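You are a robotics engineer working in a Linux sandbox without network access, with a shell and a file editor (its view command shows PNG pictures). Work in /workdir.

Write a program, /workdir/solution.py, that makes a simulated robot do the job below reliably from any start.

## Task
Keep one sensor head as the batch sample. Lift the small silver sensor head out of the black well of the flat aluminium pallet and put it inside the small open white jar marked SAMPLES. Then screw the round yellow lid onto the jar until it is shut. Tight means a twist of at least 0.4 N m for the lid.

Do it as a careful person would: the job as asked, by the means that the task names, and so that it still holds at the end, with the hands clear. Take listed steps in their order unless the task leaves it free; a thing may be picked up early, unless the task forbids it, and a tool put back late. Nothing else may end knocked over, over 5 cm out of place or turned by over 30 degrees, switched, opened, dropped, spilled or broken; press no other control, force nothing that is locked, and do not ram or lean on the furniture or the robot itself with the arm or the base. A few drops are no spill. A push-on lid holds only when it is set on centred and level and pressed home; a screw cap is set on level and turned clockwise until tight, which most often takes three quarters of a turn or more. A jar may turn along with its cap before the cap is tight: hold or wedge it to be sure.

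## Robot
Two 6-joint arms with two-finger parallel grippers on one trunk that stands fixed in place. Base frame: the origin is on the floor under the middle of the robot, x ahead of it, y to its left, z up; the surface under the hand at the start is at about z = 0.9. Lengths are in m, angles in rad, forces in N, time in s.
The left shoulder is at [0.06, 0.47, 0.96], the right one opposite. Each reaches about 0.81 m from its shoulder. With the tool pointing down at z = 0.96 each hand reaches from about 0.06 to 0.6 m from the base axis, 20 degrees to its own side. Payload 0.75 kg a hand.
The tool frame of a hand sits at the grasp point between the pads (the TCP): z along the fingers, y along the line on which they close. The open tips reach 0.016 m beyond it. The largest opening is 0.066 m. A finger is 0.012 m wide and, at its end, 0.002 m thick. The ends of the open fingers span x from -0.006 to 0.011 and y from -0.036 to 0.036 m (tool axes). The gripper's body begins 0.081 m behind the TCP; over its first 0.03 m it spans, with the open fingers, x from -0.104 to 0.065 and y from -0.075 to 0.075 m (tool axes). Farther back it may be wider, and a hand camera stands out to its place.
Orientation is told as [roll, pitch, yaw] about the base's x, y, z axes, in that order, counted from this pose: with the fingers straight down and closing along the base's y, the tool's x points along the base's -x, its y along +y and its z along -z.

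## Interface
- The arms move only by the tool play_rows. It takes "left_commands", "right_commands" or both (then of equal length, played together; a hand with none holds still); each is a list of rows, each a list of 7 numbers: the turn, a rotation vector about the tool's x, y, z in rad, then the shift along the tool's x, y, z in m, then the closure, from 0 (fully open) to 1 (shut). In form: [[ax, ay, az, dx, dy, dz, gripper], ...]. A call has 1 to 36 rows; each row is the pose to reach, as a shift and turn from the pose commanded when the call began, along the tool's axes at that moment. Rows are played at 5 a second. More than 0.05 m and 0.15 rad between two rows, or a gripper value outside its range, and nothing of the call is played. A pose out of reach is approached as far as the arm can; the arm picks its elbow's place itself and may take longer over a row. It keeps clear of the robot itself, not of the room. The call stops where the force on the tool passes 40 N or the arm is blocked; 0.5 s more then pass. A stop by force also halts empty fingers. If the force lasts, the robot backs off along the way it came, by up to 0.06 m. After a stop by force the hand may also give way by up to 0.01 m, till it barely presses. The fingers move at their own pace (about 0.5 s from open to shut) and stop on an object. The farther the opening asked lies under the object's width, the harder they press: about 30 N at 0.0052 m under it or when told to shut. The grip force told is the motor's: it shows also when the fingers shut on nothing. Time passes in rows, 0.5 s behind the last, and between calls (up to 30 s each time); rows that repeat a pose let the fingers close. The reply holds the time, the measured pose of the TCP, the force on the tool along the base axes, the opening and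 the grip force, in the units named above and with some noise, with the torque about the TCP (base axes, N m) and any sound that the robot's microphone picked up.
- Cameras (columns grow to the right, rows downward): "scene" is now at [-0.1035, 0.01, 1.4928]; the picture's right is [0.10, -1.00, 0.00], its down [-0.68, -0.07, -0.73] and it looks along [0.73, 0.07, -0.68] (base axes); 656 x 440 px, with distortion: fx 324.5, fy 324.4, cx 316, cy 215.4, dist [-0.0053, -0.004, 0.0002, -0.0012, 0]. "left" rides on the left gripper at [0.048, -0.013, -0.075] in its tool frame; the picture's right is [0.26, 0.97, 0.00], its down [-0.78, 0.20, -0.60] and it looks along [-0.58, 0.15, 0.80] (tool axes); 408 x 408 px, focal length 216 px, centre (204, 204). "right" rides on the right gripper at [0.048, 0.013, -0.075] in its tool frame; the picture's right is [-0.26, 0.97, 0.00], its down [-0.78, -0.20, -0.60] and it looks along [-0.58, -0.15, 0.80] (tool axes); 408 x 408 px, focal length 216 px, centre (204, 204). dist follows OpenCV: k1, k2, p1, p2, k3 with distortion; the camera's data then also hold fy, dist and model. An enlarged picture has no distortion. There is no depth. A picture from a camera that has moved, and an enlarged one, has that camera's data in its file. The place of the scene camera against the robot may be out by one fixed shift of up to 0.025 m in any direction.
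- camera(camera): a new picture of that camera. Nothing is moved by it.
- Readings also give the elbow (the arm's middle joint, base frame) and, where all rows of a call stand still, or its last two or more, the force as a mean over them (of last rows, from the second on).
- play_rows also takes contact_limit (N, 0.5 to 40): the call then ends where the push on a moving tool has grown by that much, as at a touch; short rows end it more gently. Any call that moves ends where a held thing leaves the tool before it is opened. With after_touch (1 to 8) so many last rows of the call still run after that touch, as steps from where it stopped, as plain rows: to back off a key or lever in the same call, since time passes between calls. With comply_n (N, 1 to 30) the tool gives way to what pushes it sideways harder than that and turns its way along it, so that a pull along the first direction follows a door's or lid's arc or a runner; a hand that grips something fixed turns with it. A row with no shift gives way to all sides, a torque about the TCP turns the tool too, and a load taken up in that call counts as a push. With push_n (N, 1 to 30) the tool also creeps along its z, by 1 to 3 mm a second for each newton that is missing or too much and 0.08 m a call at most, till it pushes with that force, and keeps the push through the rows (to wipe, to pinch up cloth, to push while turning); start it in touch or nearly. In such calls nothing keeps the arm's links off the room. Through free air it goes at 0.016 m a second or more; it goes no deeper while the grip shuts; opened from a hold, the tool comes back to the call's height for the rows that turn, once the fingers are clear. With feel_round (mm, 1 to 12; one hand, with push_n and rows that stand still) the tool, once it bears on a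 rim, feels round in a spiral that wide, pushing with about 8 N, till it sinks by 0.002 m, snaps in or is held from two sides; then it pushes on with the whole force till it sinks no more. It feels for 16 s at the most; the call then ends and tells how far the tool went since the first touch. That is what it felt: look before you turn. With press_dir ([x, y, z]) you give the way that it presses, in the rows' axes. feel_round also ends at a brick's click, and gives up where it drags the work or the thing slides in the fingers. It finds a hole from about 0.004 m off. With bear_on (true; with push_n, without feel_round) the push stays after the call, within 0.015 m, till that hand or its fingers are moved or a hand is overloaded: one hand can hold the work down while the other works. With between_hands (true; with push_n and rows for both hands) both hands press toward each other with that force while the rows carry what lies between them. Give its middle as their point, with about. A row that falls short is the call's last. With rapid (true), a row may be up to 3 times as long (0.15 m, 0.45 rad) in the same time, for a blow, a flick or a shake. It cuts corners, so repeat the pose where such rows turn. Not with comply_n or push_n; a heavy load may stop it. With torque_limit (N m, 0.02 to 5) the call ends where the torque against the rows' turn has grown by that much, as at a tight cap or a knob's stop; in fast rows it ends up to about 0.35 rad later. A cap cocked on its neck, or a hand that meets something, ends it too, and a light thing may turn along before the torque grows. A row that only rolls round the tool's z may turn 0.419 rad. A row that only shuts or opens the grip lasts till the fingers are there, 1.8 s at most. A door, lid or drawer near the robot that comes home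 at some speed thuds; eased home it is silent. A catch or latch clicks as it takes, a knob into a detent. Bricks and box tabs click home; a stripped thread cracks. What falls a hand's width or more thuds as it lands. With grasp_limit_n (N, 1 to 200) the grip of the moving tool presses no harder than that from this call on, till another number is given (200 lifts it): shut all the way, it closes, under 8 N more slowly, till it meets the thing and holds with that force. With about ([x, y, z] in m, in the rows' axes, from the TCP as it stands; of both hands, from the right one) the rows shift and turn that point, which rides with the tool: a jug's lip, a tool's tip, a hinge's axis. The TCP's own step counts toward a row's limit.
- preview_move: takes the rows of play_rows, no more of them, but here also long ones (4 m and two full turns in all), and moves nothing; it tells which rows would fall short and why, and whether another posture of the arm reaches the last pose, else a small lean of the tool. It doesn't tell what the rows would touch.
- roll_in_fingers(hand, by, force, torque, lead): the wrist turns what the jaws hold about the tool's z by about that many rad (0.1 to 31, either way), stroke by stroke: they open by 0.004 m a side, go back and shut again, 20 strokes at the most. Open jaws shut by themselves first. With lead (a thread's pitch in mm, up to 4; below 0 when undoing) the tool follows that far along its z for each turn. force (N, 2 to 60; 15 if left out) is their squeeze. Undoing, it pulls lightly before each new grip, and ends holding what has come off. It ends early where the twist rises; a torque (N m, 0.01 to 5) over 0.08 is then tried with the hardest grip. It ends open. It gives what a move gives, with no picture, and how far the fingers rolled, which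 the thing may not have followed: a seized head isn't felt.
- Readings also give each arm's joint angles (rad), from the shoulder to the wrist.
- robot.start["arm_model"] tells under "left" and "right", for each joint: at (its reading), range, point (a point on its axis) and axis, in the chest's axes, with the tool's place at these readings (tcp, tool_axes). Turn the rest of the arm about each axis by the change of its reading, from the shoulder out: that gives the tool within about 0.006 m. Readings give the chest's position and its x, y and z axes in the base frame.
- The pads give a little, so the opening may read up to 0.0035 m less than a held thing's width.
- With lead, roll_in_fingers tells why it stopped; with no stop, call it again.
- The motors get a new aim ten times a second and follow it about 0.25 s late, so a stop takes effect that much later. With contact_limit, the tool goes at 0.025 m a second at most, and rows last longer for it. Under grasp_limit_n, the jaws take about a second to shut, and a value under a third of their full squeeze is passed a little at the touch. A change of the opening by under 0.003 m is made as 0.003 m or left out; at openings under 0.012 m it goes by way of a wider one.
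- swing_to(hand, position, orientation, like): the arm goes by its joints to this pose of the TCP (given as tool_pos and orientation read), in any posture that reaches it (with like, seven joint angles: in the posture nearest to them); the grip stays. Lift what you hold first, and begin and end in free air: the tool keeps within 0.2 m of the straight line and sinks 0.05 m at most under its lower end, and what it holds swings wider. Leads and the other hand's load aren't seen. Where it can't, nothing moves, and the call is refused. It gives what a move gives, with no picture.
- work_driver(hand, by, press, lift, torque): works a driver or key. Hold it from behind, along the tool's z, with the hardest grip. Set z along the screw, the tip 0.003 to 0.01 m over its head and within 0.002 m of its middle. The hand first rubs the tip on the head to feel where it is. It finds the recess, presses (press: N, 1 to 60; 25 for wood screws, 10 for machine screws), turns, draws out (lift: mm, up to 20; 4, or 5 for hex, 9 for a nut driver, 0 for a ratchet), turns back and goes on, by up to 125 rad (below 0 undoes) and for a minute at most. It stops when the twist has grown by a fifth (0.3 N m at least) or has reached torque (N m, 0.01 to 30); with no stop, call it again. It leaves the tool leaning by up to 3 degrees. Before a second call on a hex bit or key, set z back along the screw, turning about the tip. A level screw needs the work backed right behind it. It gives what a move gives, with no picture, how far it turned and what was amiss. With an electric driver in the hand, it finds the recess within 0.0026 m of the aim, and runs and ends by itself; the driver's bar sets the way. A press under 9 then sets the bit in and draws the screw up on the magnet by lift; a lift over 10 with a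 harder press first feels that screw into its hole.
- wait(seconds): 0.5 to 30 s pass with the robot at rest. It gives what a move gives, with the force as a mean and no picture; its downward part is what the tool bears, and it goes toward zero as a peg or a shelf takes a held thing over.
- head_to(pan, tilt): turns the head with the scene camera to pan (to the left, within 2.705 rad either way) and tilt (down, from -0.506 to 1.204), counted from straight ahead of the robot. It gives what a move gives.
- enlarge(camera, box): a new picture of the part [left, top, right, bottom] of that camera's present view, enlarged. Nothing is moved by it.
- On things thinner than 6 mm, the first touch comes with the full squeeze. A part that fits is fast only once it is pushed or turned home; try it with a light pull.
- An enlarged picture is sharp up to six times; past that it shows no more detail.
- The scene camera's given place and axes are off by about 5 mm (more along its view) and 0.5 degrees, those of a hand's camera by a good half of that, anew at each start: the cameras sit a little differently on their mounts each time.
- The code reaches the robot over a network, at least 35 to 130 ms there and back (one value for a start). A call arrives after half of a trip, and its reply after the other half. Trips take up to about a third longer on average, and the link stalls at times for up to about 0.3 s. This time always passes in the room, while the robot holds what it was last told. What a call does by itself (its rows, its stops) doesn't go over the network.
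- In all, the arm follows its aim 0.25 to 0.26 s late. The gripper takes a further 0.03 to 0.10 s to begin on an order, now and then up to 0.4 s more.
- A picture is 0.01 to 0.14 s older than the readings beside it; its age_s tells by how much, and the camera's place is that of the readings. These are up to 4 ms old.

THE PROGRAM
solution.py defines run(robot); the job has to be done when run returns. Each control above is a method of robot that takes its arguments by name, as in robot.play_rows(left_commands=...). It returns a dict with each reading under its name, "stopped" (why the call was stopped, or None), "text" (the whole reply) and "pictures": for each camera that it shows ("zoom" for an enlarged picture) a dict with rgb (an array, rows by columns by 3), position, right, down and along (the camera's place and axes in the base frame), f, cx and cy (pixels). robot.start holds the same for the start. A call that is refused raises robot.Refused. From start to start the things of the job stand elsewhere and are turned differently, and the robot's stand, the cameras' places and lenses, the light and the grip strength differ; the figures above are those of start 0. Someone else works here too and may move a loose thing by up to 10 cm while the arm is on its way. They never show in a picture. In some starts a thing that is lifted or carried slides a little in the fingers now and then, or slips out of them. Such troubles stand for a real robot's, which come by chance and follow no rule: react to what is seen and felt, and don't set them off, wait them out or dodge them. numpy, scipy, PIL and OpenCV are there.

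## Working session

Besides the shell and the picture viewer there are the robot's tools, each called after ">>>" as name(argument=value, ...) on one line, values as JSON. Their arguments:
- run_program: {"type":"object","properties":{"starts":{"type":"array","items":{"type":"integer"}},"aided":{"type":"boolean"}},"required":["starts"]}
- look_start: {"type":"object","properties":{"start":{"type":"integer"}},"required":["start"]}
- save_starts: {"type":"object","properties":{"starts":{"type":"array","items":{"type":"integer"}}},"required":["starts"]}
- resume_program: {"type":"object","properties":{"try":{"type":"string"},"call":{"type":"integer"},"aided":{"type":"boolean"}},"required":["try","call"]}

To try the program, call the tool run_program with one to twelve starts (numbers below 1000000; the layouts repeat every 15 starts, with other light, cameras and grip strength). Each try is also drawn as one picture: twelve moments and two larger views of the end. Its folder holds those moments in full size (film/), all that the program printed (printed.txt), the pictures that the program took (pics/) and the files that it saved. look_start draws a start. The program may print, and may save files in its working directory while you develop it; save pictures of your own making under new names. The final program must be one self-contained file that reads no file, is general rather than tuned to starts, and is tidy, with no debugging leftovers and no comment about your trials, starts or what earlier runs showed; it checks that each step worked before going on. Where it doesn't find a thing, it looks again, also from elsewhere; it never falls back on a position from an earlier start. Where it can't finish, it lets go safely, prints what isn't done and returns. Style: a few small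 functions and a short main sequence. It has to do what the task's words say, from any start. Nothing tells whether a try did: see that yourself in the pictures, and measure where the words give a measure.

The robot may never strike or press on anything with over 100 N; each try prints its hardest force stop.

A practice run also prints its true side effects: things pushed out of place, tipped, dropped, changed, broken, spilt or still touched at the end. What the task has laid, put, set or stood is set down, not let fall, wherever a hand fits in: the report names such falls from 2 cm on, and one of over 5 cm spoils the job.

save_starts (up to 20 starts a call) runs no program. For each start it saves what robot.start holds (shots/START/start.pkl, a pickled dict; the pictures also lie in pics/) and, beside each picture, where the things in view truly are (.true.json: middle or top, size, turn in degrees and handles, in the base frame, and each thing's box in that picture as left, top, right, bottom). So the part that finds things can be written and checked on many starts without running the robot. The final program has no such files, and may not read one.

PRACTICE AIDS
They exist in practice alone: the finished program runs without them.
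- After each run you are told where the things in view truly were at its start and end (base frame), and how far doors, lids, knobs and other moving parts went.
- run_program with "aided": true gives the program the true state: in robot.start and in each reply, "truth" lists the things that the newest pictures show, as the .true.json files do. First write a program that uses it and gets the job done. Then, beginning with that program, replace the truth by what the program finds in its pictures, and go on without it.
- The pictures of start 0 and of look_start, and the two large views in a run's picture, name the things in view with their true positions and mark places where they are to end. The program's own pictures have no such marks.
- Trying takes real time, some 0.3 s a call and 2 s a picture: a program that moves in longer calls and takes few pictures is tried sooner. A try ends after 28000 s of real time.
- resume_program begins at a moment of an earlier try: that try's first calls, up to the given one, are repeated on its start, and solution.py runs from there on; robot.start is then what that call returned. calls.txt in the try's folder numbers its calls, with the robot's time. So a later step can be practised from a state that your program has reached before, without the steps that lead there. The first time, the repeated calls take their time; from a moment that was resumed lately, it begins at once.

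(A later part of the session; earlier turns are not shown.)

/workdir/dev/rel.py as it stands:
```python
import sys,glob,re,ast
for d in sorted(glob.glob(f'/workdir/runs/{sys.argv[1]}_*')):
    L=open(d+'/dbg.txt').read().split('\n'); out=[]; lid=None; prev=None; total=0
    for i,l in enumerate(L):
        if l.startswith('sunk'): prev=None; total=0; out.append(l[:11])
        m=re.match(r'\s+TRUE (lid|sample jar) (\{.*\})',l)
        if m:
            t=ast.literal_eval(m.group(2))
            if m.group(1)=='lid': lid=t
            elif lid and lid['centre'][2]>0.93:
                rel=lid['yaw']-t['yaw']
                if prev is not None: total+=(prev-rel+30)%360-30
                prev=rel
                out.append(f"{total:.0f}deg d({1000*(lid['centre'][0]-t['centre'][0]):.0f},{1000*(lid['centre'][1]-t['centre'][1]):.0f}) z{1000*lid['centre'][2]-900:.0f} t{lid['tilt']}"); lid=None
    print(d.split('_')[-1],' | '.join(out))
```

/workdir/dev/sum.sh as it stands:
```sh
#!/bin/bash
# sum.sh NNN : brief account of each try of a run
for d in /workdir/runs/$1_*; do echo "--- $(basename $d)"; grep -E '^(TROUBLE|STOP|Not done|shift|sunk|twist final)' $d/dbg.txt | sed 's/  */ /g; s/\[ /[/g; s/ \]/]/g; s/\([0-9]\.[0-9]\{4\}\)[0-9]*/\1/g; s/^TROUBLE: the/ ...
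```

>>> run_program(starts=[42,43,44,45,46,47,48,49,50,51], aided=true)

```text
start 42: the program ran to its end; ended at 235 s after 197 calls; force stops 0; side effects: none; picture: runs/027_start42/film.png
truly, at the start (base frame, m): sensor head middle [0.47, -0.04, 0.921], turned -90.0 degrees; sample jar middle [0.317, 0.106, 0.924], turned -80.0 degrees; lid middle [0.41, 0.2, 0.906], turned -90.0 degrees; red emergency stop button middle [0.548, 0.345, 0.965], slid to 0.0 (shut 0.0, open 0.006); conveyor pallet middle [0.47, -0.04, 0.912], turned -90.0 degrees; main switch middle [0.607, 0.335, 0.954], turned to 90.0 degrees (shut 0.0, open 90.0); blue reset button middle [0.553, 0.425, 0.95], slid to -0.0 (shut 0.0, open 0.003); conveyor switch middle [0.607, 0.395, 0.954], turned to 0.0 degrees (shut 0.0, open 70.0); black camera button middle [0.553, 0.475, 0.95], slid to -0.0 (shut 0.0, open 0.003); cure time dial middle [0.72, 0.18, 1.019], turned to 0.0 degrees (shut 0.0, open 110.0); top right drawer middle [0.427, 0.032, 0.748], slid to 0.0 (shut 0.0, open 0.36); transfer switch middle [0.607, 0.455, 0.954], turned to 0.0 degrees (shut 0.0, open 70.0)
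truly, at the end (base frame, m): sample jar middle [0.316, 0.112, 0.924], turned 180.0 degrees; lid middle [0.316, 0.112, 0.946], turned -31.0 degrees; red emergency stop button middle [0.548, 0.345, 0.965], slid to 0.0 (shut 0.0, open 0.006); blue reset button middle [0.553, 0.425, 0.95], slid to -0.0 (shut 0.0, open 0.003); black camera button middle [0.553, 0.475, 0.95], slid to -0.0 (shut 0.0, open 0.003); main switch middle [0.607, 0.335, 0.954], turned to 90.0 degrees (shut 0.0, open 90.0); conveyor switch middle [0.607, 0.395, 0.954], turned to 0.0 degrees (shut 0.0, open 70.0); transfer switch middle [0.607, 0.455, 0.954], turned to 0.0 degrees (shut 0.0, open 70.0); glue dose dial middle [0.607, 0.515, 0.954], turned to 55.0 degrees (shut 0.0, open 110.0)
truly, parts that move: red emergency stop button slides from 0 (shut) to 6 (open) mm: 0 at the start, 0 to 0 on the way, 0 at the end; main switch turns from 0 (shut) to 90 (open) degrees: 90 at the start, 90 to 90 on the way, 90 at the end; blue reset button slides from 0 (shut) to 3 (open) mm: -0 at the start, -0 to -0 on the way, -0 at the end; conveyor switch turns from 0 (shut) to 70 (open) degrees: 0 at the start, 0 to 0 on the way, 0 at the end; black camera button slides from 0 (shut) to 3 (open) mm: -0 at the start, -0 to -0 on the way, -0 at the end; cure time dial turns from 0 (shut) to 110 (open) degrees: 0 at the start, 0 to 0 on the way, 0 at the end; top right drawer slides from 0 (shut) to 360 (open) mm: 0 at the start, 0 to 0 on the way, 0 at the end; transfer switch turns from 0 (shut) to 70 (open) degrees: 0 at the start, 0 to 0 on the way, 0 at the end

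start 43: the program ran to its end; ended at 348 s after 285 calls; force stops 0; side effects: none; picture: runs/027_start43/film.png
truly, at the start (base frame, m): sensor head middle [0.47, -0.14, 0.921], turned -90.0 degrees; sample jar middle [0.335, -0.028, 0.924], turned 22.0 degrees; lid middle [0.41, 0.1, 0.906], turned -90.0 degrees; conveyor pallet middle [0.47, -0.14, 0.912], turned -90.0 degrees; red emergency stop button middle [0.548, 0.245, 0.965], slid to 0.0 (shut 0.0, open 0.006); main switch middle [0.607, 0.235, 0.954], turned to 90.0 degrees (shut 0.0, open 90.0); blue reset button middle [0.553, 0.325, 0.95], slid to -0.0 (shut 0.0, open 0.003); top right drawer middle [0.427, -0.068, 0.748], slid to 0.0 (shut 0.0, open 0.36); conveyor switch middle [0.607, 0.295, 0.954], turned to 0.0 degrees (shut 0.0, open 70.0); black camera button middle [0.553, 0.375, 0.95], slid to -0.0 (shut 0.0, open 0.003)
truly, at the end (base frame, m): sample jar middle [0.414, 0.036, 0.924], turned -58.0 degrees; black camera button middle [0.553, 0.375, 0.95], slid to -0.0 (shut 0.0, open 0.003); blue reset button middle [0.553, 0.325, 0.95], slid to -0.0 (shut 0.0, open 0.003); white gauge button middle [0.553, 0.425, 0.95], slid to -0.0 (shut 0.0, open 0.003); red emergency stop button middle [0.548, 0.245, 0.965], slid to 0.0 (shut 0.0, open 0.006); green glue button middle [0.553, 0.475, 0.95], slid to -0.0 (shut 0.0, open 0.003); transfer switch middle [0.607, 0.355, 0.954], turned to 0.0 degrees (shut 0.0, open 70.0); glue dose dial middle [0.607, 0.415, 0.954], turned to 55.0 degrees (shut 0.0, open 110.0); conveyor switch middle [0.607, 0.295, 0.954], turned to 0.0 degrees (shut 0.0, open 70.0); conveyor pallet middle [0.47, -0.14, 0.912], turned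 -90.0 degrees; shuttle switch middle [0.607, 0.475, 0.954], turned to 0.0 degrees (shut 0.0, open 70.0); main switch middle [0.607, 0.235, 0.954], turned to 90.0 degrees (shut 0.0, open 90.0); lid middle [0.414, 0.036, 0.946], turned -7.0 degrees
truly, parts that move: red emergency stop button slides from 0 (shut) to 6 (open) mm: 0 at the start, 0 to 0 on the way, 0 at the end; main switch turns from 0 (shut) to 90 (open) degrees: 90 at the start, 90 to 90 on the way, 90 at the end; blue reset button slides from 0 (shut) to 3 (open) mm: -0 at the start, -0 to -0 on the way, -0 at the end; top right drawer slides from 0 (shut) to 360 (open) mm: 0 at the start, 0 to 0 on the way, 0 at the end; conveyor switch turns from 0 (shut) to 70 (open) degrees: 0 at the start, 0 to 0 on the way, 0 at the end; black camera button slides from 0 (shut) to 3 (open) mm: -0 at the start, -0 to -0 on the way, -0 at the end; green glue button slides from 0 (shut) to 3 (open) mm: -0 at the start, -0 to -0 on the way, -0 at the end; transfer switch turns from 0 (shut) to 70 (open) degrees: 0 at the start, 0 to 0 on the way, 0 at the end

start 44: the program ran to its end; ended at 242 s after 207 calls; force stops 0; side effects: none; picture: runs/027_start44/film.png
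truly, at the start (base frame, m): sensor head middle [0.47, -0.09, 0.921], turned -90.0 degrees; sample jar middle [0.334, 0.128, 0.924], turned -109.0 degrees; lid middle [0.41, 0.15, 0.906], turned -90.0 degrees; conveyor pallet middle [0.47, -0.09, 0.912], turned -90.0 degrees; red emergency stop button middle [0.548, 0.295, 0.965], slid to 0.0 (shut 0.0, open 0.006); blue reset button middle [0.553, 0.375, 0.95], slid to -0.0 (shut 0.0, open 0.003); main switch middle [0.607, 0.285, 0.954], turned to 90.0 degrees (shut 0.0, open 90.0); black camera button middle [0.553, 0.425, 0.95], slid to -0.0 (shut 0.0, open 0.003); conveyor switch middle [0.607, 0.345, 0.954], turned to 0.0 degrees (shut 0.0, open 70.0); transfer switch middle [0.607, 0.405, 0.954], turned to 0.0 degrees (shut 0.0, open 70.0); top right drawer middle [0.427, -0.018, 0.748], slid to 0.0 (shut 0.0, open 0.36); white gauge button middle [0.553, 0.475, 0.95], slid to -0.0 (shut 0.0, open 0.003); glue dose dial middle [0.607, 0.465, 0.954], turned to 55.0 degrees (shut 0.0, open 110.0)
truly, at the end (base frame, m): sample jar middle [0.335, 0.13, 0.924], turned -138.0 degrees; lid middle [0.335, 0.13, 0.946], turned 74.0 degrees; red emergency stop button middle [0.548, 0.295, 0.965], slid to 0.0 (shut 0.0, open 0.006); blue reset button middle [0.553, 0.375, 0.95], slid to -0.0 (shut 0.0, open 0.003); black camera button middle [0.553, 0.425, 0.95], slid to -0.0 (shut 0.0, open 0.003); white gauge button middle [0.553, 0.475, 0.95], slid to -0.0 (shut 0.0, open 0.003); conveyor switch middle [0.607, 0.345, 0.954], turned to 0.0 degrees (shut 0.0, open 70.0); transfer switch middle [0.607, 0.405, 0.954], turned to 0.0 degrees (shut 0.0, open 70.0); main switch middle [0.607, 0.285, 0.954], turned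 to 90.0 degrees (shut 0.0, open 90.0); glue dose dial middle [0.607, 0.465, 0.954], turned to 55.0 degrees (shut 0.0, open 110.0); conveyor pallet middle [0.47, -0.09, 0.912], turned -90.0 degrees
truly, parts that move: red emergency stop button slides from 0 (shut) to 6 (open) mm: 0 at the start, 0 to 0 on the way, 0 at the end; blue reset button slides from 0 (shut) to 3 (open) mm: -0 at the start, -0 to -0 on the way, -0 at the end; main switch turns from 0 (shut) to 90 (open) degrees: 90 at the start, 90 to 90 on the way, 90 at the end; black camera button slides from 0 (shut) to 3 (open) mm: -0 at the start, -0 to -0 on the way, -0 at the end; conveyor switch turns from 0 (shut) to 70 (open) degrees: 0 at the start, 0 to 0 on the way, 0 at the end; transfer switch turns from 0 (shut) to 70 (open) degrees: 0 at the start, 0 to 0 on the way, 0 at the end; top right drawer slides from 0 (shut) to 360 (open) mm: 0 at the start, 0 to 0 on the way, 0 at the end; white gauge button slides from 0 (shut) to 3 (open) mm: -0 at the start, -0 to -0 on the way, -0 at the end

start 45: the program ran to its end; ended at 273 s after 213 calls; force stops 0; side effects: none; picture: runs/027_start45/film.png
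truly, at the start (base frame, m): sensor head middle [0.47, -0.09, 0.921], turned -90.0 degrees; sample jar middle [0.406, 0.063, 0.924], turned -39.0 degrees; lid middle [0.41, 0.15, 0.906], turned -90.0 degrees; conveyor pallet middle [0.47, -0.09, 0.912], turned -90.0 degrees; red emergency stop button middle [0.548, 0.295, 0.965], slid to 0.0 (shut 0.0, open 0.006); blue reset button middle [0.553, 0.375, 0.95], slid to -0.0 (shut 0.0, open 0.003); main switch middle [0.607, 0.285, 0.954], turned to 90.0 degrees (shut 0.0, open 90.0); conveyor switch middle [0.607, 0.345, 0.954], turned to 0.0 degrees (shut 0.0, open 70.0); top right drawer middle [0.427, -0.018, 0.748], slid to 0.0 (shut 0.0, open 0.36); transfer switch middle [0.607, 0.405, 0.954], turned to 0.0 degrees (shut 0.0, open 70.0); white gauge button middle [0.553, 0.475, 0.95], slid to -0.0 (shut 0.0, open 0.003); cure time dial middle [0.72, 0.13, 1.019], turned to 0.0 degrees (shut 0.0, open 110.0)
truly, at the end (base frame, m): sample jar middle [0.384, 0.077, 0.924], turned -60.0 degrees; red emergency stop button middle [0.548, 0.295, 0.965], slid to 0.0 (shut 0.0, open 0.006); blue reset button middle [0.553, 0.375, 0.95], slid to -0.0 (shut 0.0, open 0.003); black camera button middle [0.553, 0.425, 0.95], slid to -0.0 (shut 0.0, open 0.003); white gauge button middle [0.553, 0.475, 0.95], slid to -0.0 (shut 0.0, open 0.003); lid middle [0.384, 0.077, 0.946], turned 26.0 degrees; conveyor switch middle [0.607, 0.345, 0.954], turned to 0.0 degrees (shut 0.0, open 70.0); transfer switch middle [0.607, 0.405, 0.954], turned to 0.0 degrees (shut 0.0, open 70.0); main switch middle [0.607, 0.285, 0.954], turned to 90.0 degrees (shut 0.0, open 90.0); glue dose dial middle [0.607, 0.465, 0.954],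 turned to 55.0 degrees (shut 0.0, open 110.0); conveyor pallet middle [0.47, -0.09, 0.912], turned -90.0 degrees
truly, parts that move: red emergency stop button slides from 0 (shut) to 6 (open) mm: 0 at the start, 0 to 0 on the way, 0 at the end; blue reset button slides from 0 (shut) to 3 (open) mm: -0 at the start, -0 to -0 on the way, -0 at the end; main switch turns from 0 (shut) to 90 (open) degrees: 90 at the start, 90 to 90 on the way, 90 at the end; conveyor switch turns from 0 (shut) to 70 (open) degrees: 0 at the start, 0 to 0 on the way, 0 at the end; top right drawer slides from 0 (shut) to 360 (open) mm: 0 at the start, 0 to 0 on the way, 0 at the end; transfer switch turns from 0 (shut) to 70 (open) degrees: 0 at the start, 0 to 0 on the way, 0 at the end; white gauge button slides from 0 (shut) to 3 (open) mm: -0 at the start, -0 to -0 on the way, -0 at the end; cure time dial turns from 0 (shut) to 110 (open) degrees: 0 at the start, 0 to 0 on the way, 0 at the end

start 46: the program ran to its end; ended at 268 s after 224 calls; force stops 0; side effects: none; picture: runs/027_start46/film.png
truly, at the start (base frame, m): sensor head middle [0.47, -0.14, 0.921], turned -90.0 degrees; sample jar middle [0.379, 0.007, 0.924], turned 18.0 degrees; lid middle [0.41, 0.1, 0.906], turned -90.0 degrees; conveyor pallet middle [0.47, -0.14, 0.912], turned -90.0 degrees; red emergency stop button middle [0.548, 0.245, 0.965], slid to 0.0 (shut 0.0, open 0.006); blue reset button middle [0.553, 0.325, 0.95], slid to -0.0 (shut 0.0, open 0.003); main switch middle [0.607, 0.235, 0.954], turned to 90.0 degrees (shut 0.0, open 90.0); top right drawer middle [0.427, -0.068, 0.748], slid to 0.0 (shut 0.0, open 0.36); conveyor switch middle [0.607, 0.295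, 0.954], turned to 0.0 degrees (shut 0.0, open 70.0); black camera button middle [0.553, 0.375, 0.95], slid to -0.0 (shut 0.0, open 0.003)
truly, at the end (base frame, m): sample jar middle [0.329, 0.037, 0.924], turned -144.0 degrees; black camera button middle [0.553, 0.375, 0.95], slid to -0.0 (shut 0.0, open 0.003); blue reset button middle [0.553, 0.325, 0.95], slid to -0.0 (shut 0.0, open 0.003); white gauge button middle [0.553, 0.425, 0.95], slid to -0.0 (shut 0.0, open 0.003); red emergency stop button middle [0.548, 0.245, 0.965], slid to 0.0 (shut 0.0, open 0.006); green glue button middle [0.553, 0.475, 0.95], slid to -0.0 (shut 0.0, open 0.003); transfer switch middle [0.607, 0.355, 0.954], turned to 0.0 degrees (shut 0.0, open 70.0); glue dose dial middle [0.607, 0.415, 0.954], turned to 55.0 degrees (shut 0.0, open 110.0); lid middle [0.329, 0.037, 0.946], turned -78.0 degrees; conveyor switch middle [0.607, 0.295, 0.954], turned to 0.0 degrees (shut 0.0, open 70.0); conveyor pallet middle [0.47, -0.14, 0.912], turned -90.0 degrees; shuttle switch middle [0.607, 0.475, 0.954], turned to 0.0 degrees (shut 0.0, open 70.0); main switch middle [0.607, 0.235, 0.954], turned to 90.0 degrees (shut 0.0, open 90.0)
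truly, parts that move: red emergency stop button slides from 0 (shut) to 6 (open) mm: 0 at the start, 0 to 0 on the way, 0 at the end; blue reset button slides from 0 (shut) to 3 (open) mm: -0 at the start, -0 to -0 on the way, -0 at the end; main switch turns from 0 (shut) to 90 (open) degrees: 90 at the start, 90 to 90 on the way, 90 at the end; top right drawer slides from 0 (shut) to 360 (open) mm: 0 at the start, 0 to 0 on the way, 0 at the end; conveyor switch turns from 0 (shut) to 70 (open) degrees: 0 at the start, 0 to 0 on the way, 0 at the end; black camera button slides from 0 (shut) to 3 (open) mm: -0 at the start, -0 to -0 on the way, -0 at the end; white gauge button slides from 0 (shut) to 3 (open) mm: -0 at the start, -0 to -0 on the way, -0 at the end; transfer switch turns from 0 (shut) to 70 (open) degrees: 0 at the start, 0 to 0 on the way, 0 at the end

start 47: the program ran to its end; ended at 392 s after 352 calls; force stops 0; side effects: none; picture: runs/027_start47/film.png
truly, at the start (base frame, m): sensor head middle [0.47, -0.04, 0.921], turned -90.0 degrees; sample jar middle [0.321, 0.133, 0.924], turned -148.0 degrees; lid middle [0.41, 0.2, 0.906], turned -90.0 degrees; red emergency stop button middle [0.548, 0.345, 0.965], slid to 0.0 (shut 0.0, open 0.006); blue reset button middle [0.553, 0.425, 0.95], slid to -0.0 (shut 0.0, open 0.003); main switch middle [0.607, 0.335, 0.954], turned to 90.0 degrees (shut 0.0, open 90.0); black camera button middle [0.553, 0.475, 0.95], slid to -0.0 (shut 0.0, open 0.003); conveyor switch middle [0.607, 0.395, 0.954], turned to 0.0 degrees (shut 0.0, open 70.0); transfer switch middle [0.607, 0.455, 0.954], turned to 0.0 degrees (shut 0.0, open 70.0); conveyor pallet middle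 [0.47, -0.04, 0.912], turned -90.0 degrees; glue dose dial middle [0.607, 0.515, 0.954], turned to 55.0 degrees (shut 0.0, open 110.0); cure time dial middle [0.72, 0.18, 1.019], turned to 0.0 degrees (shut 0.0, open 110.0); green glue button middle [0.553, 0.575, 0.95], slid to -0.0 (shut 0.0, open 0.003)
truly, at the end (base frame, m): sample jar middle [0.325, 0.133, 0.924], turned 74.0 degrees; lid middle [0.325, 0.133, 0.946], turned -62.0 degrees; red emergency stop button middle [0.548, 0.345, 0.965], slid to 0.0 (shut 0.0, open 0.006); blue reset button middle [0.553, 0.425, 0.95], slid to -0.0 (shut 0.0, open 0.003); black camera button middle [0.553, 0.475, 0.95], slid to -0.0 (shut 0.0, open 0.003); main switch middle [0.607, 0.335, 0.954], turned to 90.0 degrees (shut 0.0, open 90.0); conveyor switch middle [0.607, 0.395, 0.954], turned to 0.0 degrees (shut 0.0, open 70.0); transfer switch middle [0.607, 0.455, 0.954], turned to 0.0 degrees (shut 0.0, open 70.0); green glue button middle [0.553, 0.575, 0.95], slid to -0.0 (shut 0.0, open 0.003)
truly, parts that move: red emergency stop button slides from 0 (shut) to 6 (open) mm: 0 at the start, 0 to 0 on the way, 0 at the end; blue reset button slides from 0 (shut) to 3 (open) mm: -0 at the start, -0 to -0 on the way, -0 at the end; main switch turns from 0 (shut) to 90 (open) degrees: 90 at the start, 90 to 90 on the way, 90 at the end; black camera button slides from 0 (shut) to 3 (open) mm: -0 at the start, -0 to -0 on the way, -0 at the end; conveyor switch turns from 0 (shut) to 70 (open) degrees: 0 at the start, 0 to 0 on the way, 0 at the end; transfer switch turns from 0 (shut) to 70 (open) degrees: 0 at the start, 0 to 0 on the way, 0 at the end; glue dose dial turns from 0 (shut) to 110 (open)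 degrees: 55 at the start, 55 to 55 on the way, 55 at the end; cure time dial turns from 0 (shut) to 110 (open) degrees: 0 at the start, 0 to 0 on the way, 0 at the end

start 48: the program ran to its end; ended at 369 s after 288 calls; force stops 0; side effects: none; picture: runs/027_start48/film.png
truly, at the start (base frame, m): sensor head middle [0.47, -0.09, 0.921], turned -90.0 degrees; sample jar middle [0.433, 0.075, 0.924], turned 91.0 degrees; lid middle [0.41, 0.15, 0.906], turned -90.0 degrees; red emergency stop button middle [0.548, 0.295, 0.965], slid to 0.0 (shut 0.0, open 0.006); blue reset button middle [0.553, 0.375, 0.95], slid to -0.0 (shut 0.0, open 0.003); main switch middle [0.607, 0.285, 0.954], turned to 90.0 degrees (shut 0.0, open 90.0); conveyor switch middle [0.607, 0.345, 0.954], turned to 0.0 degrees (shut 0.0, open 70.0); black camera button middle [0.553, 0.425, 0.95], slid to -0.0 (shut 0.0, open 0.003); conveyor pallet middle [0.47, -0.09, 0.912], turned -90.0 degrees; transfer switch middle [0.607, 0.405, 0.954], turned to 0.0 degrees (shut 0.0, open 70.0); white gauge button middle [0.553, 0.475, 0.95], slid to -0.0 (shut 0.0, open 0.003); cure time dial middle [0.72, 0.13, 1.019], turned to 0.0 degrees (shut 0.0, open 110.0)
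truly, at the end (base frame, m): sample jar middle [0.498, 0.058, 0.924], turned 58.0 degrees; red emergency stop button middle [0.548, 0.295, 0.965], slid to 0.0 (shut 0.0, open 0.006); blue reset button middle [0.553, 0.375, 0.95], slid to -0.0 (shut 0.0, open 0.003); black camera button middle [0.553, 0.425, 0.95], slid to -0.0 (shut 0.0, open 0.003); white gauge button middle [0.553, 0.475, 0.95], slid to -0.0 (shut 0.0, open 0.003); conveyor switch middle [0.607, 0.345, 0.954], turned to 0.0 degrees (shut 0.0, open 70.0); transfer switch middle [0.607, 0.405, 0.954], turned to 0.0 degrees (shut 0.0, open 70.0); main switch middle [0.607, 0.285, 0.954], turned to 90.0 degrees (shut 0.0, open 90.0); glue dose dial middle [0.607, 0.465, 0.954], turned to 55.0 degrees (shut 0.0, open 110.0); lid middle [0.498, 0.058, 0.946], turned 11.0 degrees; conveyor pallet middle [0.47, -0.09, 0.912], turned -90.0 degrees
truly, parts that move: red emergency stop button slides from 0 (shut) to 6 (open) mm: 0 at the start, 0 to 0 on the way, 0 at the end; blue reset button slides from 0 (shut) to 3 (open) mm: -0 at the start, -0 to -0 on the way, -0 at the end; main switch turns from 0 (shut) to 90 (open) degrees: 90 at the start, 90 to 90 on the way, 90 at the end; conveyor switch turns from 0 (shut) to 70 (open) degrees: 0 at the start, 0 to 0 on the way, 0 at the end; black camera button slides from 0 (shut) to 3 (open) mm: -0 at the start, -0 to -0 on the way, -0 at the end; transfer switch turns from 0 (shut) to 70 (open) degrees: 0 at the start, 0 to 0 on the way, 0 at the end; white gauge button slides from 0 (shut) to 3 (open) mm: -0 at the start, -0 to -0 on the way, -0 at the end; cure time dial turns from 0 (shut) to 110 (open) degrees: 0 at the start, 0 to 0 on the way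, 0 at the end

start 49: the program ran to its end; ended at 277 s after 233 calls; force stops 0; side effects: none; picture: runs/027_start49/film.png
truly, at the start (base frame, m): sensor head middle [0.52, -0.14, 0.921], turned -90.0 degrees; sample jar middle [0.389, 0.06, 0.924], turned -153.0 degrees; lid middle [0.46, 0.1, 0.906], turned -90.0 degrees; conveyor pallet middle [0.52, -0.14, 0.912], turned -90.0 degrees; red emergency stop button middle [0.598, 0.245, 0.965], slid to 0.0 (shut 0.0, open 0.006); blue reset button middle [0.603, 0.325, 0.95], slid to -0.0 (shut 0.0, open 0.003); black camera button middle [0.603, 0.375, 0.95], slid to -0.0 (shut 0.0, open 0.003); main switch middle [0.657, 0.235, 0.954], turned to 90.0 degrees (shut 0.0, open 90.0); conveyor switch middle [0.657, 0.295, 0.954], turned to 0.0 degrees (shut 0.0, open 70.0); white gauge button middle [0.603, 0.425, 0.95], slid to -0.0 (shut 0.0, open 0.003); transfer switch middle [0.657, 0.355, 0.954], turned to 0.0 degrees (shut 0.0, open 70.0); top right drawer middle [0.477, -0.068, 0.748], slid to 0.0 (shut 0.0, open 0.36)
truly, at the end (base frame, m): sample jar middle [0.388, 0.065, 0.924], turned 20.0 degrees; lid middle [0.388, 0.065, 0.946], turned -100.0 degrees; black camera button middle [0.603, 0.375, 0.95], slid to -0.0 (shut 0.0, open 0.003); blue reset button middle [0.603, 0.325, 0.95], slid to -0.0 (shut 0.0, open 0.003); red emergency stop button middle [0.598, 0.245, 0.965], slid to 0.0 (shut 0.0, open 0.006); white gauge button middle [0.603, 0.425, 0.95], slid to -0.0 (shut 0.0, open 0.003); green glue button middle [0.603, 0.475, 0.95], slid to -0.0 (shut 0.0, open 0.003); conveyor pallet middle [0.52, -0.14, 0.912], turned -90.0 degrees; transfer switch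 middle [0.657, 0.355, 0.954], turned to 0.0 degrees (shut 0.0, open 70.0); glue dose dial middle [0.657, 0.415, 0.954], turned to 55.0 degrees (shut 0.0, open 110.0); conveyor switch middle [0.657, 0.295, 0.954], turned to 0.0 degrees (shut 0.0, open 70.0); shuttle switch middle [0.657, 0.475, 0.954], turned to 0.0 degrees (shut 0.0, open 70.0); main switch middle [0.657, 0.235, 0.954], turned to 90.0 degrees (shut 0.0, open 90.0)
truly, parts that move: red emergency stop button slides from 0 (shut) to 6 (open) mm: 0 at the start, 0 to 0 on the way, 0 at the end; blue reset button slides from 0 (shut) to 3 (open) mm: -0 at the start, -0 to -0 on the way, -0 at the end; black camera button slides from 0 (shut) to 3 (open) mm: -0 at the start, -0 to -0 on the way, -0 at the end; main switch turns from 0 (shut) to 90 (open) degrees: 90 at the start, 90 to 90 on the way, 90 at the end; conveyor switch turns from 0 (shut) to 70 (open) degrees: 0 at the start, 0 to 0 on the way, 0 at the end; white gauge button slides from 0 (shut) to 3 (open) mm: -0 at the start, -0 to -0 on the way, -0 at the end; transfer switch turns from 0 (shut) to 70 (open) degrees: 0 at the start, 0 to 0 on the way, 0 at the end; top right drawer slides from 0 (shut) to 360 (open) mm: 0 at the start, 0 to 0 on the way, 0 at the end

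start 50: the program ran to its end; ended at 387 s after 364 calls; force stops 0; side effects: none; picture: runs/027_start50/film.png
truly, at the start (base frame, m): sensor head middle [0.47, -0.09, 0.921], turned -90.0 degrees; sample jar middle [0.334, 0.095, 0.924], turned -176.0 degrees; lid middle [0.41, 0.15, 0.906], turned -90.0 degrees; conveyor pallet middle [0.47, -0.09, 0.912], turned -90.0 degrees; red emergency stop button middle [0.548, 0.295, 0.965], slid to 0.0 (shut 0.0, open 0.006); blue reset button middle [0.553, 0.375, 0.95], slid to -0.0 (shut 0.0, open 0.003); main switch middle [0.607, 0.285, 0.954], turned to 90.0 degrees (shut 0.0, open 90.0); conveyor switch middle [0.607, 0.345, 0.954], turned to 0.0 degrees (shut 0.0, open 70.0); black camera button middle [0.553, 0.425, 0.95], slid to -0.0 (shut 0.0, open 0.003); top right drawer middle [0.427, -0.018, 0.748], slid to 0.0 (shut 0.0, open 0.36); transfer switch middle [0.607, 0.405, 0.954], turned to 0.0 degrees (shut 0.0, open 70.0); white gauge button middle [0.553, 0.475, 0.95], slid to -0.0 (shut 0.0, open 0.003); cure time dial middle [0.72, 0.13, 1.019], turned to 0.0 degrees (shut 0.0, open 110.0); glue dose dial middle [0.607, 0.465, 0.954], turned to 55.0 degrees (shut 0.0, open 110.0)
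truly, at the end (base frame, m): sample jar middle [0.326, 0.1, 0.924], turned 159.0 degrees; lid middle [0.326, 0.1, 0.946], turned 52.0 degrees; red emergency stop button middle [0.548, 0.295, 0.965], slid to 0.0 (shut 0.0, open 0.006); blue reset button middle [0.553, 0.375, 0.95], slid to -0.0 (shut 0.0, open 0.003); black camera button middle [0.553, 0.425, 0.95], slid to -0.0 (shut 0.0, open 0.003); white gauge button middle [0.553, 0.475, 0.95], slid to -0.0 (shut 0.0, open 0.003); conveyor switch middle [0.607, 0.345, 0.954], turned to 0.0 degrees (shut 0.0, open 70.0); transfer switch middle [0.607, 0.405, 0.954], turned to 0.0 degrees (shut 0.0, open 70.0); main switch middle [0.607, 0.285, 0.954], turned to 90.0 degrees (shut 0.0, open 90.0); glue dose dial middle [0.607, 0.465, 0.954], turned to 55.0 degrees (shut 0.0, open 110.0); shuttle switch middle [0.607, 0.525, 0.954], turned to 0.0 degrees (shut 0.0, open 70.0); conveyor pallet middle [0.47, -0.09, 0.912], turned -90.0 degrees
truly, parts that move: red emergency stop button slides from 0 (shut) to 6 (open) mm: 0 at the start, 0 to 0 on the way, 0 at the end; blue reset button slides from 0 (shut) to 3 (open) mm: -0 at the start, -0 to -0 on the way, -0 at the end; main switch turns from 0 (shut) to 90 (open) degrees: 90 at the start, 90 to 90 on the way, 90 at the end; conveyor switch turns from 0 (shut) to 70 (open) degrees: 0 at the start, 0 to 0 on the way, 0 at the end; black camera button slides from 0 (shut) to 3 (open) mm: -0 at the start, -0 to -0 on the way, -0 at the end; top right drawer slides from 0 (shut) to 360 (open) mm: 0 at the start, 0 to 0 on the way, 0 at the end; transfer switch turns from 0 (shut) to 70 (open) degrees: 0 at the start, 0 to 0 on the way, 0 at the end; white gauge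 button slides from 0 (shut) to 3 (open) mm: -0 at the start, -0 to -0 on the way, -0 at the end

start 51: the program ran to its end; ended at 448 s after 372 calls; force stops 0; side effects: none; picture: runs/027_start51/film.png
truly, at the start (base frame, m): sensor head middle [0.47, -0.19, 0.921], turned -90.0 degrees; sample jar middle [0.322, -0.095, 0.924], turned 30.0 degrees; lid middle [0.41, 0.05, 0.906], turned -90.0 degrees; conveyor pallet middle [0.47, -0.19, 0.912], turned -90.0 degrees; red emergency stop button middle [0.548, 0.195, 0.965], slid to 0.0 (shut 0.0, open 0.006); blue reset button middle [0.553, 0.275, 0.95], slid to -0.0 (shut 0.0, open 0.003); main switch middle [0.607, 0.185, 0.954], turned to 90.0 degrees (shut 0.0, open 90.0); conveyor switch middle [0.607, 0.245, 0.954], turned to 0.0 degrees (shut 0.0, open 70.0); black camera button middle [0.553, 0.325, 0.95], slid to -0.0 (shut 0.0, open 0.003); top right drawer middle [0.427, -0.118, 0.748], slid to 0.0 (shut 0.0, open 0.36); transfer switch middle [0.607, 0.305, 0.954], turned to 0.0 degrees (shut 0.0, open 70.0); white gauge button middle [0.553, 0.375, 0.95], slid to -0.0 (shut 0.0, open 0.003); cure time dial middle [0.72, 0.03, 1.019], turned to 0.0 degrees (shut 0.0, open 110.0)
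truly, at the end (base frame, m): sample jar middle [0.321, -0.09, 0.924], turned -142.0 degrees; white gauge button middle [0.553, 0.375, 0.95], slid to -0.0 (shut 0.0, open 0.003); black camera button middle [0.553, 0.325, 0.95], slid to -0.0 (shut 0.0, open 0.003); green glue button middle [0.553, 0.425, 0.95], slid to -0.0 (shut 0.0, open 0.003); blue reset button middle [0.553, 0.275, 0.95], slid to -0.0 (shut 0.0, open 0.003); lid middle [0.321, -0.09, 0.946], turned -81.0 degrees; conveyor pallet middle [0.47, -0.19, 0.912], turned -90.0 degrees; red emergency stop button middle [0.548, 0.195, 0.965], slid to 0.0 (shut 0.0, open 0.006); glue dose dial middle [0.607, 0.365, 0.954], turned to 55.0 degrees (shut 0.0, open 110.0); shuttle switch middle [0.607, 0.425, 0.954], turned to 0.0 degrees (shut 0.0, open 70.0); transfer switch middle [0.607, 0.305, 0.954], turned to 0.0 degrees (shut 0.0, open 70.0); conveyor switch middle [0.607, 0.245, 0.954], turned to 0.0 degrees (shut 0.0, open 70.0); main switch middle [0.607, 0.185, 0.954], turned to 90.0 degrees (shut 0.0, open 90.0); purge cup middle [0.55, 0.61, 0.915], turned -90.0 degrees
truly, parts that move: red emergency stop button slides from 0 (shut) to 6 (open) mm: 0 at the start, 0 to 0 on the way, 0 at the end; blue reset button slides from 0 (shut) to 3 (open) mm: -0 at the start, -0 to -0 on the way, -0 at the end; main switch turns from 0 (shut) to 90 (open) degrees: 90 at the start, 90 to 90 on the way, 90 at the end; conveyor switch turns from 0 (shut) to 70 (open) degrees: 0 at the start, 0 to 0 on the way, 0 at the end; black camera button slides from 0 (shut) to 3 (open) mm: -0 at the start, -0 to -0 on the way, -0 at the end; top right drawer slides from 0 (shut) to 360 (open) mm: 0 at the start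, 0 to 0 on the way, 0 at the end; transfer switch turns from 0 (shut) to 70 (open) degrees: 0 at the start, 0 to 0 on the way, 0 at the end; white gauge button slides from 0 (shut) to 3 (open) mm: -0 at the start, -0 to -0 on the way, -0 at the end
```

```bash
cd /workdir; dev/sum.sh 027; python dev/rel.py 027 | cut -c1-330; for d in runs/027_*; do echo $d $(grep -E '^held head' $d/dbg.txt | tail -1 | sed 's/  */ /g') $(grep -E '^(filled|sides)' $d/dbg.txt | cut -c1-26); done
```

```text
--- 027_start42
sunk 0.0060|twist final 0.83 lag 0.053
--- 027_start43
shift jar [0. 0.055 0.] left|! jar has been moved|shift jar [-0.06 0.005 0.] left|sunk 0.0056|twist final 0.80 lag 0.052|shift shut jar [0.0593 -0.0066 -0.] left
--- 027_start44
! sensor head has been moved|sunk 0.0060|twist final 0.70 lag 0.043
--- 027_start45
shift jar [-0.025 0.01 0.] left|sunk 0.0056|twist final 0.60 lag 0.049
--- 027_start46
sunk 0.0052|twist final 0.58 lag 0.044
--- 027_start47
sunk 0.0001|! lid doesn't go onto the neck|! lid has slid in the fingers|sunk 0.0001|! lid doesn't go onto the neck|sunk 0.0035|! lid doesn't go onto the neck|sunk 0.0041|twist final 0.34 lag 0.017|twist final 0.82 lag 0.047
--- 027_start48
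shift jar [-0.05 0. 0.] left|! jar has been moved|shift jar [-0.115 0.01 0.] left|sunk 0.0055|twist final 0.77 lag 0.052|shift shut jar [0.1153 -0.0095 -0.] left
--- 027_start49
sunk 0.0054|twist final 0.66 lag 0.049
--- 027_start50
! sensor head has been moved|sunk 0.0054|! lid doesn't go onto the neck|sunk 0.0045|! lid doesn't go onto the neck|sunk 0.0046|! lid doesn't go onto the neck|sunk 0.0040|twist final 0.64 lag 0.038
--- 027_start51
shift jar [0. 0.115 0.] right|sunk 0.0045|! fingers have missed the shut jar|twist final 0.56 lag 0.041|shift shut jar [-0.0012 -0.1146 -0.] right
start42 sunk 0.0060 | 0deg d(1,-1) z49 t3 | 86deg d(0,0) z48 t0 | 82deg d(1,10) z52 t27 | 260deg d(0,9) z49 t26 | 262deg d(0,0) z46 t0
start43 sunk 0.0056 | 0deg d(0,-1) z49 t2 | 113deg d(0,0) z47 t0 | 114deg d(1,11) z62 t28 | 266deg d(1,10) z61 t27 | 264deg d(0,0) z46 t0
start44 sunk 0.0060 | 0deg d(1,-1) z49 t2 | 165deg d(0,0) z47 t0 | 161deg d(1,11) z61 t28 | 257deg d(0,10) z61 t28 | 259deg d(0,0) z46 t0
start45 sunk 0.0056 | 0deg d(0,0) z49 t2 | 163deg d(0,0) z47 t0 | 163deg d(1,11) z62 t29 | 270deg d(2,10) z62 t29 | 262deg d(0,0) z46 t0
start46 sunk 0.0052 | 0deg d(0,-1) z49 t3 | 44deg d(0,0) z48 t0 | 38deg d(2,11) z59 t27 | 255deg d(1,9) z59 t25 | 258deg d(0,0) z46 t0
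start47 sunk 0.0001 | 0deg d(0,1) z53 t3 | 0deg d(1,-1) z66 t3 | sunk 0.0001 | 0deg d(-1,0) z54 t2 | 0deg d(0,-1) z69 t1 | sunk 0.0035 | 0deg d(1,-1) z50 t8 | 0deg d(2,-2) z66 t7 | sunk 0.0041 | 0deg d(1,-3) z50 t6 | 63deg d(0,0) z48 t0 | 60deg d(-1,11) z63 t27 | 264deg d(0,10) z58 t28 | 268deg d(0,0) z46 t0
start48 sunk 0.0055 | 0deg d(1,-1) z49 t3 | 150deg d(0,0) z47 t0 | 145deg d(2,11) z56 t28 | 263deg d(2,10) z56 t28 | 263deg d(0,0) z46 t0
start49 sunk 0.0054 | 0deg d(1,-1) z49 t4 | 0deg d(0,0) z48 t0 | -4deg d(2,12) z68 t30 | 261deg d(1,10) z66 t28 | 263deg d(0,0) z46 t0
start50 sunk 0.0054 | 0deg d(0,-1) z50 t7 | 1deg d(0,-1) z61 t8 | sunk 0.0045 | 0deg d(0,-1) z50 t8 | 0deg d(0,-1) z64 t7 | sunk 0.0046 | 0deg d(0,-1) z50 t7 | 1deg d(1,-2) z63 t7 | sunk 0.0040 | 0deg d(1,-2) z49 t4 | 167deg d(0,0) z47 t0 | 165deg d(1,11) z57 t28 | 268deg d(1,10) z60 t28 | 262deg d(0,0) z46 t0
start51 sunk 0.0045 | 0deg d(1,-1) z49 t3 | 25deg d(0,0) z48 t0 | 21deg d(2,11) z60 t29 | 241deg d(0,0) z46 t0 | 234deg d(2,10) z49 t28 | 251deg d(2,10) z49 t29 | 257deg d(0,0) z46 t0
runs/027_start42 held head [-0.0022 -0.0004 0.0034] mouth [-0.0005 -0.0005 -0.0181] sides [4.5004 4.4926] filled 5379 0.2735766
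runs/027_start43 held head [ 0.0016 -0.0002 -0.0033] mouth [-0.0008 -0. -0.0176] sides [4.3191 4.3461] filled 5431 0.2726108
runs/027_start44 held head [ 0.0028 0.0005 -0.0048] mouth [-0.0003 -0.0012 -0.0187] sides [4.4599 4.4863] sides [4.1975 4.4187] filled 5230 0.27090278
runs/027_start45 held head [-0.0002 0.0001 -0.0001] mouth [ 0.0004 0.0003 -0.0182] sides [4.3422 4.3717] filled 5371 0.2857379
runs/027_start46 held head [ 0.0016 0. -0.0021] mouth [-0.0007 0.0011 -0.0207] sides [4.4149 4.4697] filled 5488 0.27443865
runs/027_start47 held head None mouth [ 0.0003 -0.0004 -0.0196] sides [4.4201 4.4353] filled 5203 0.2784003
runs/027_start48 held head [ 0.0008 0.0003 -0.002 ] mouth [-0.0007 -0.0002 -0.0182] sides [4.4261 4.4639] filled 5473 0.27876264
runs/027_start49 held head [0.0004 0. 0.0003] mouth [-0.001 0.0005 -0.0195] sides [4.5302 4.5399] filled 5392 0.27669957
runs/027_start50 held head [ 0.002 -0.0004 -0.0027] mouth [-0.0017 0.0009 -0.0182] sides [4.5615 4.5949] sides [4.4568 4.4958] filled 5334 0.25127235
runs/027_start51 held head [ 0.0019 -0.0002 -0.0021] mouth [-0.0012 0.0006 -0.0179] sides [4.5559 4.5771] filled 5417 0.26815382
```

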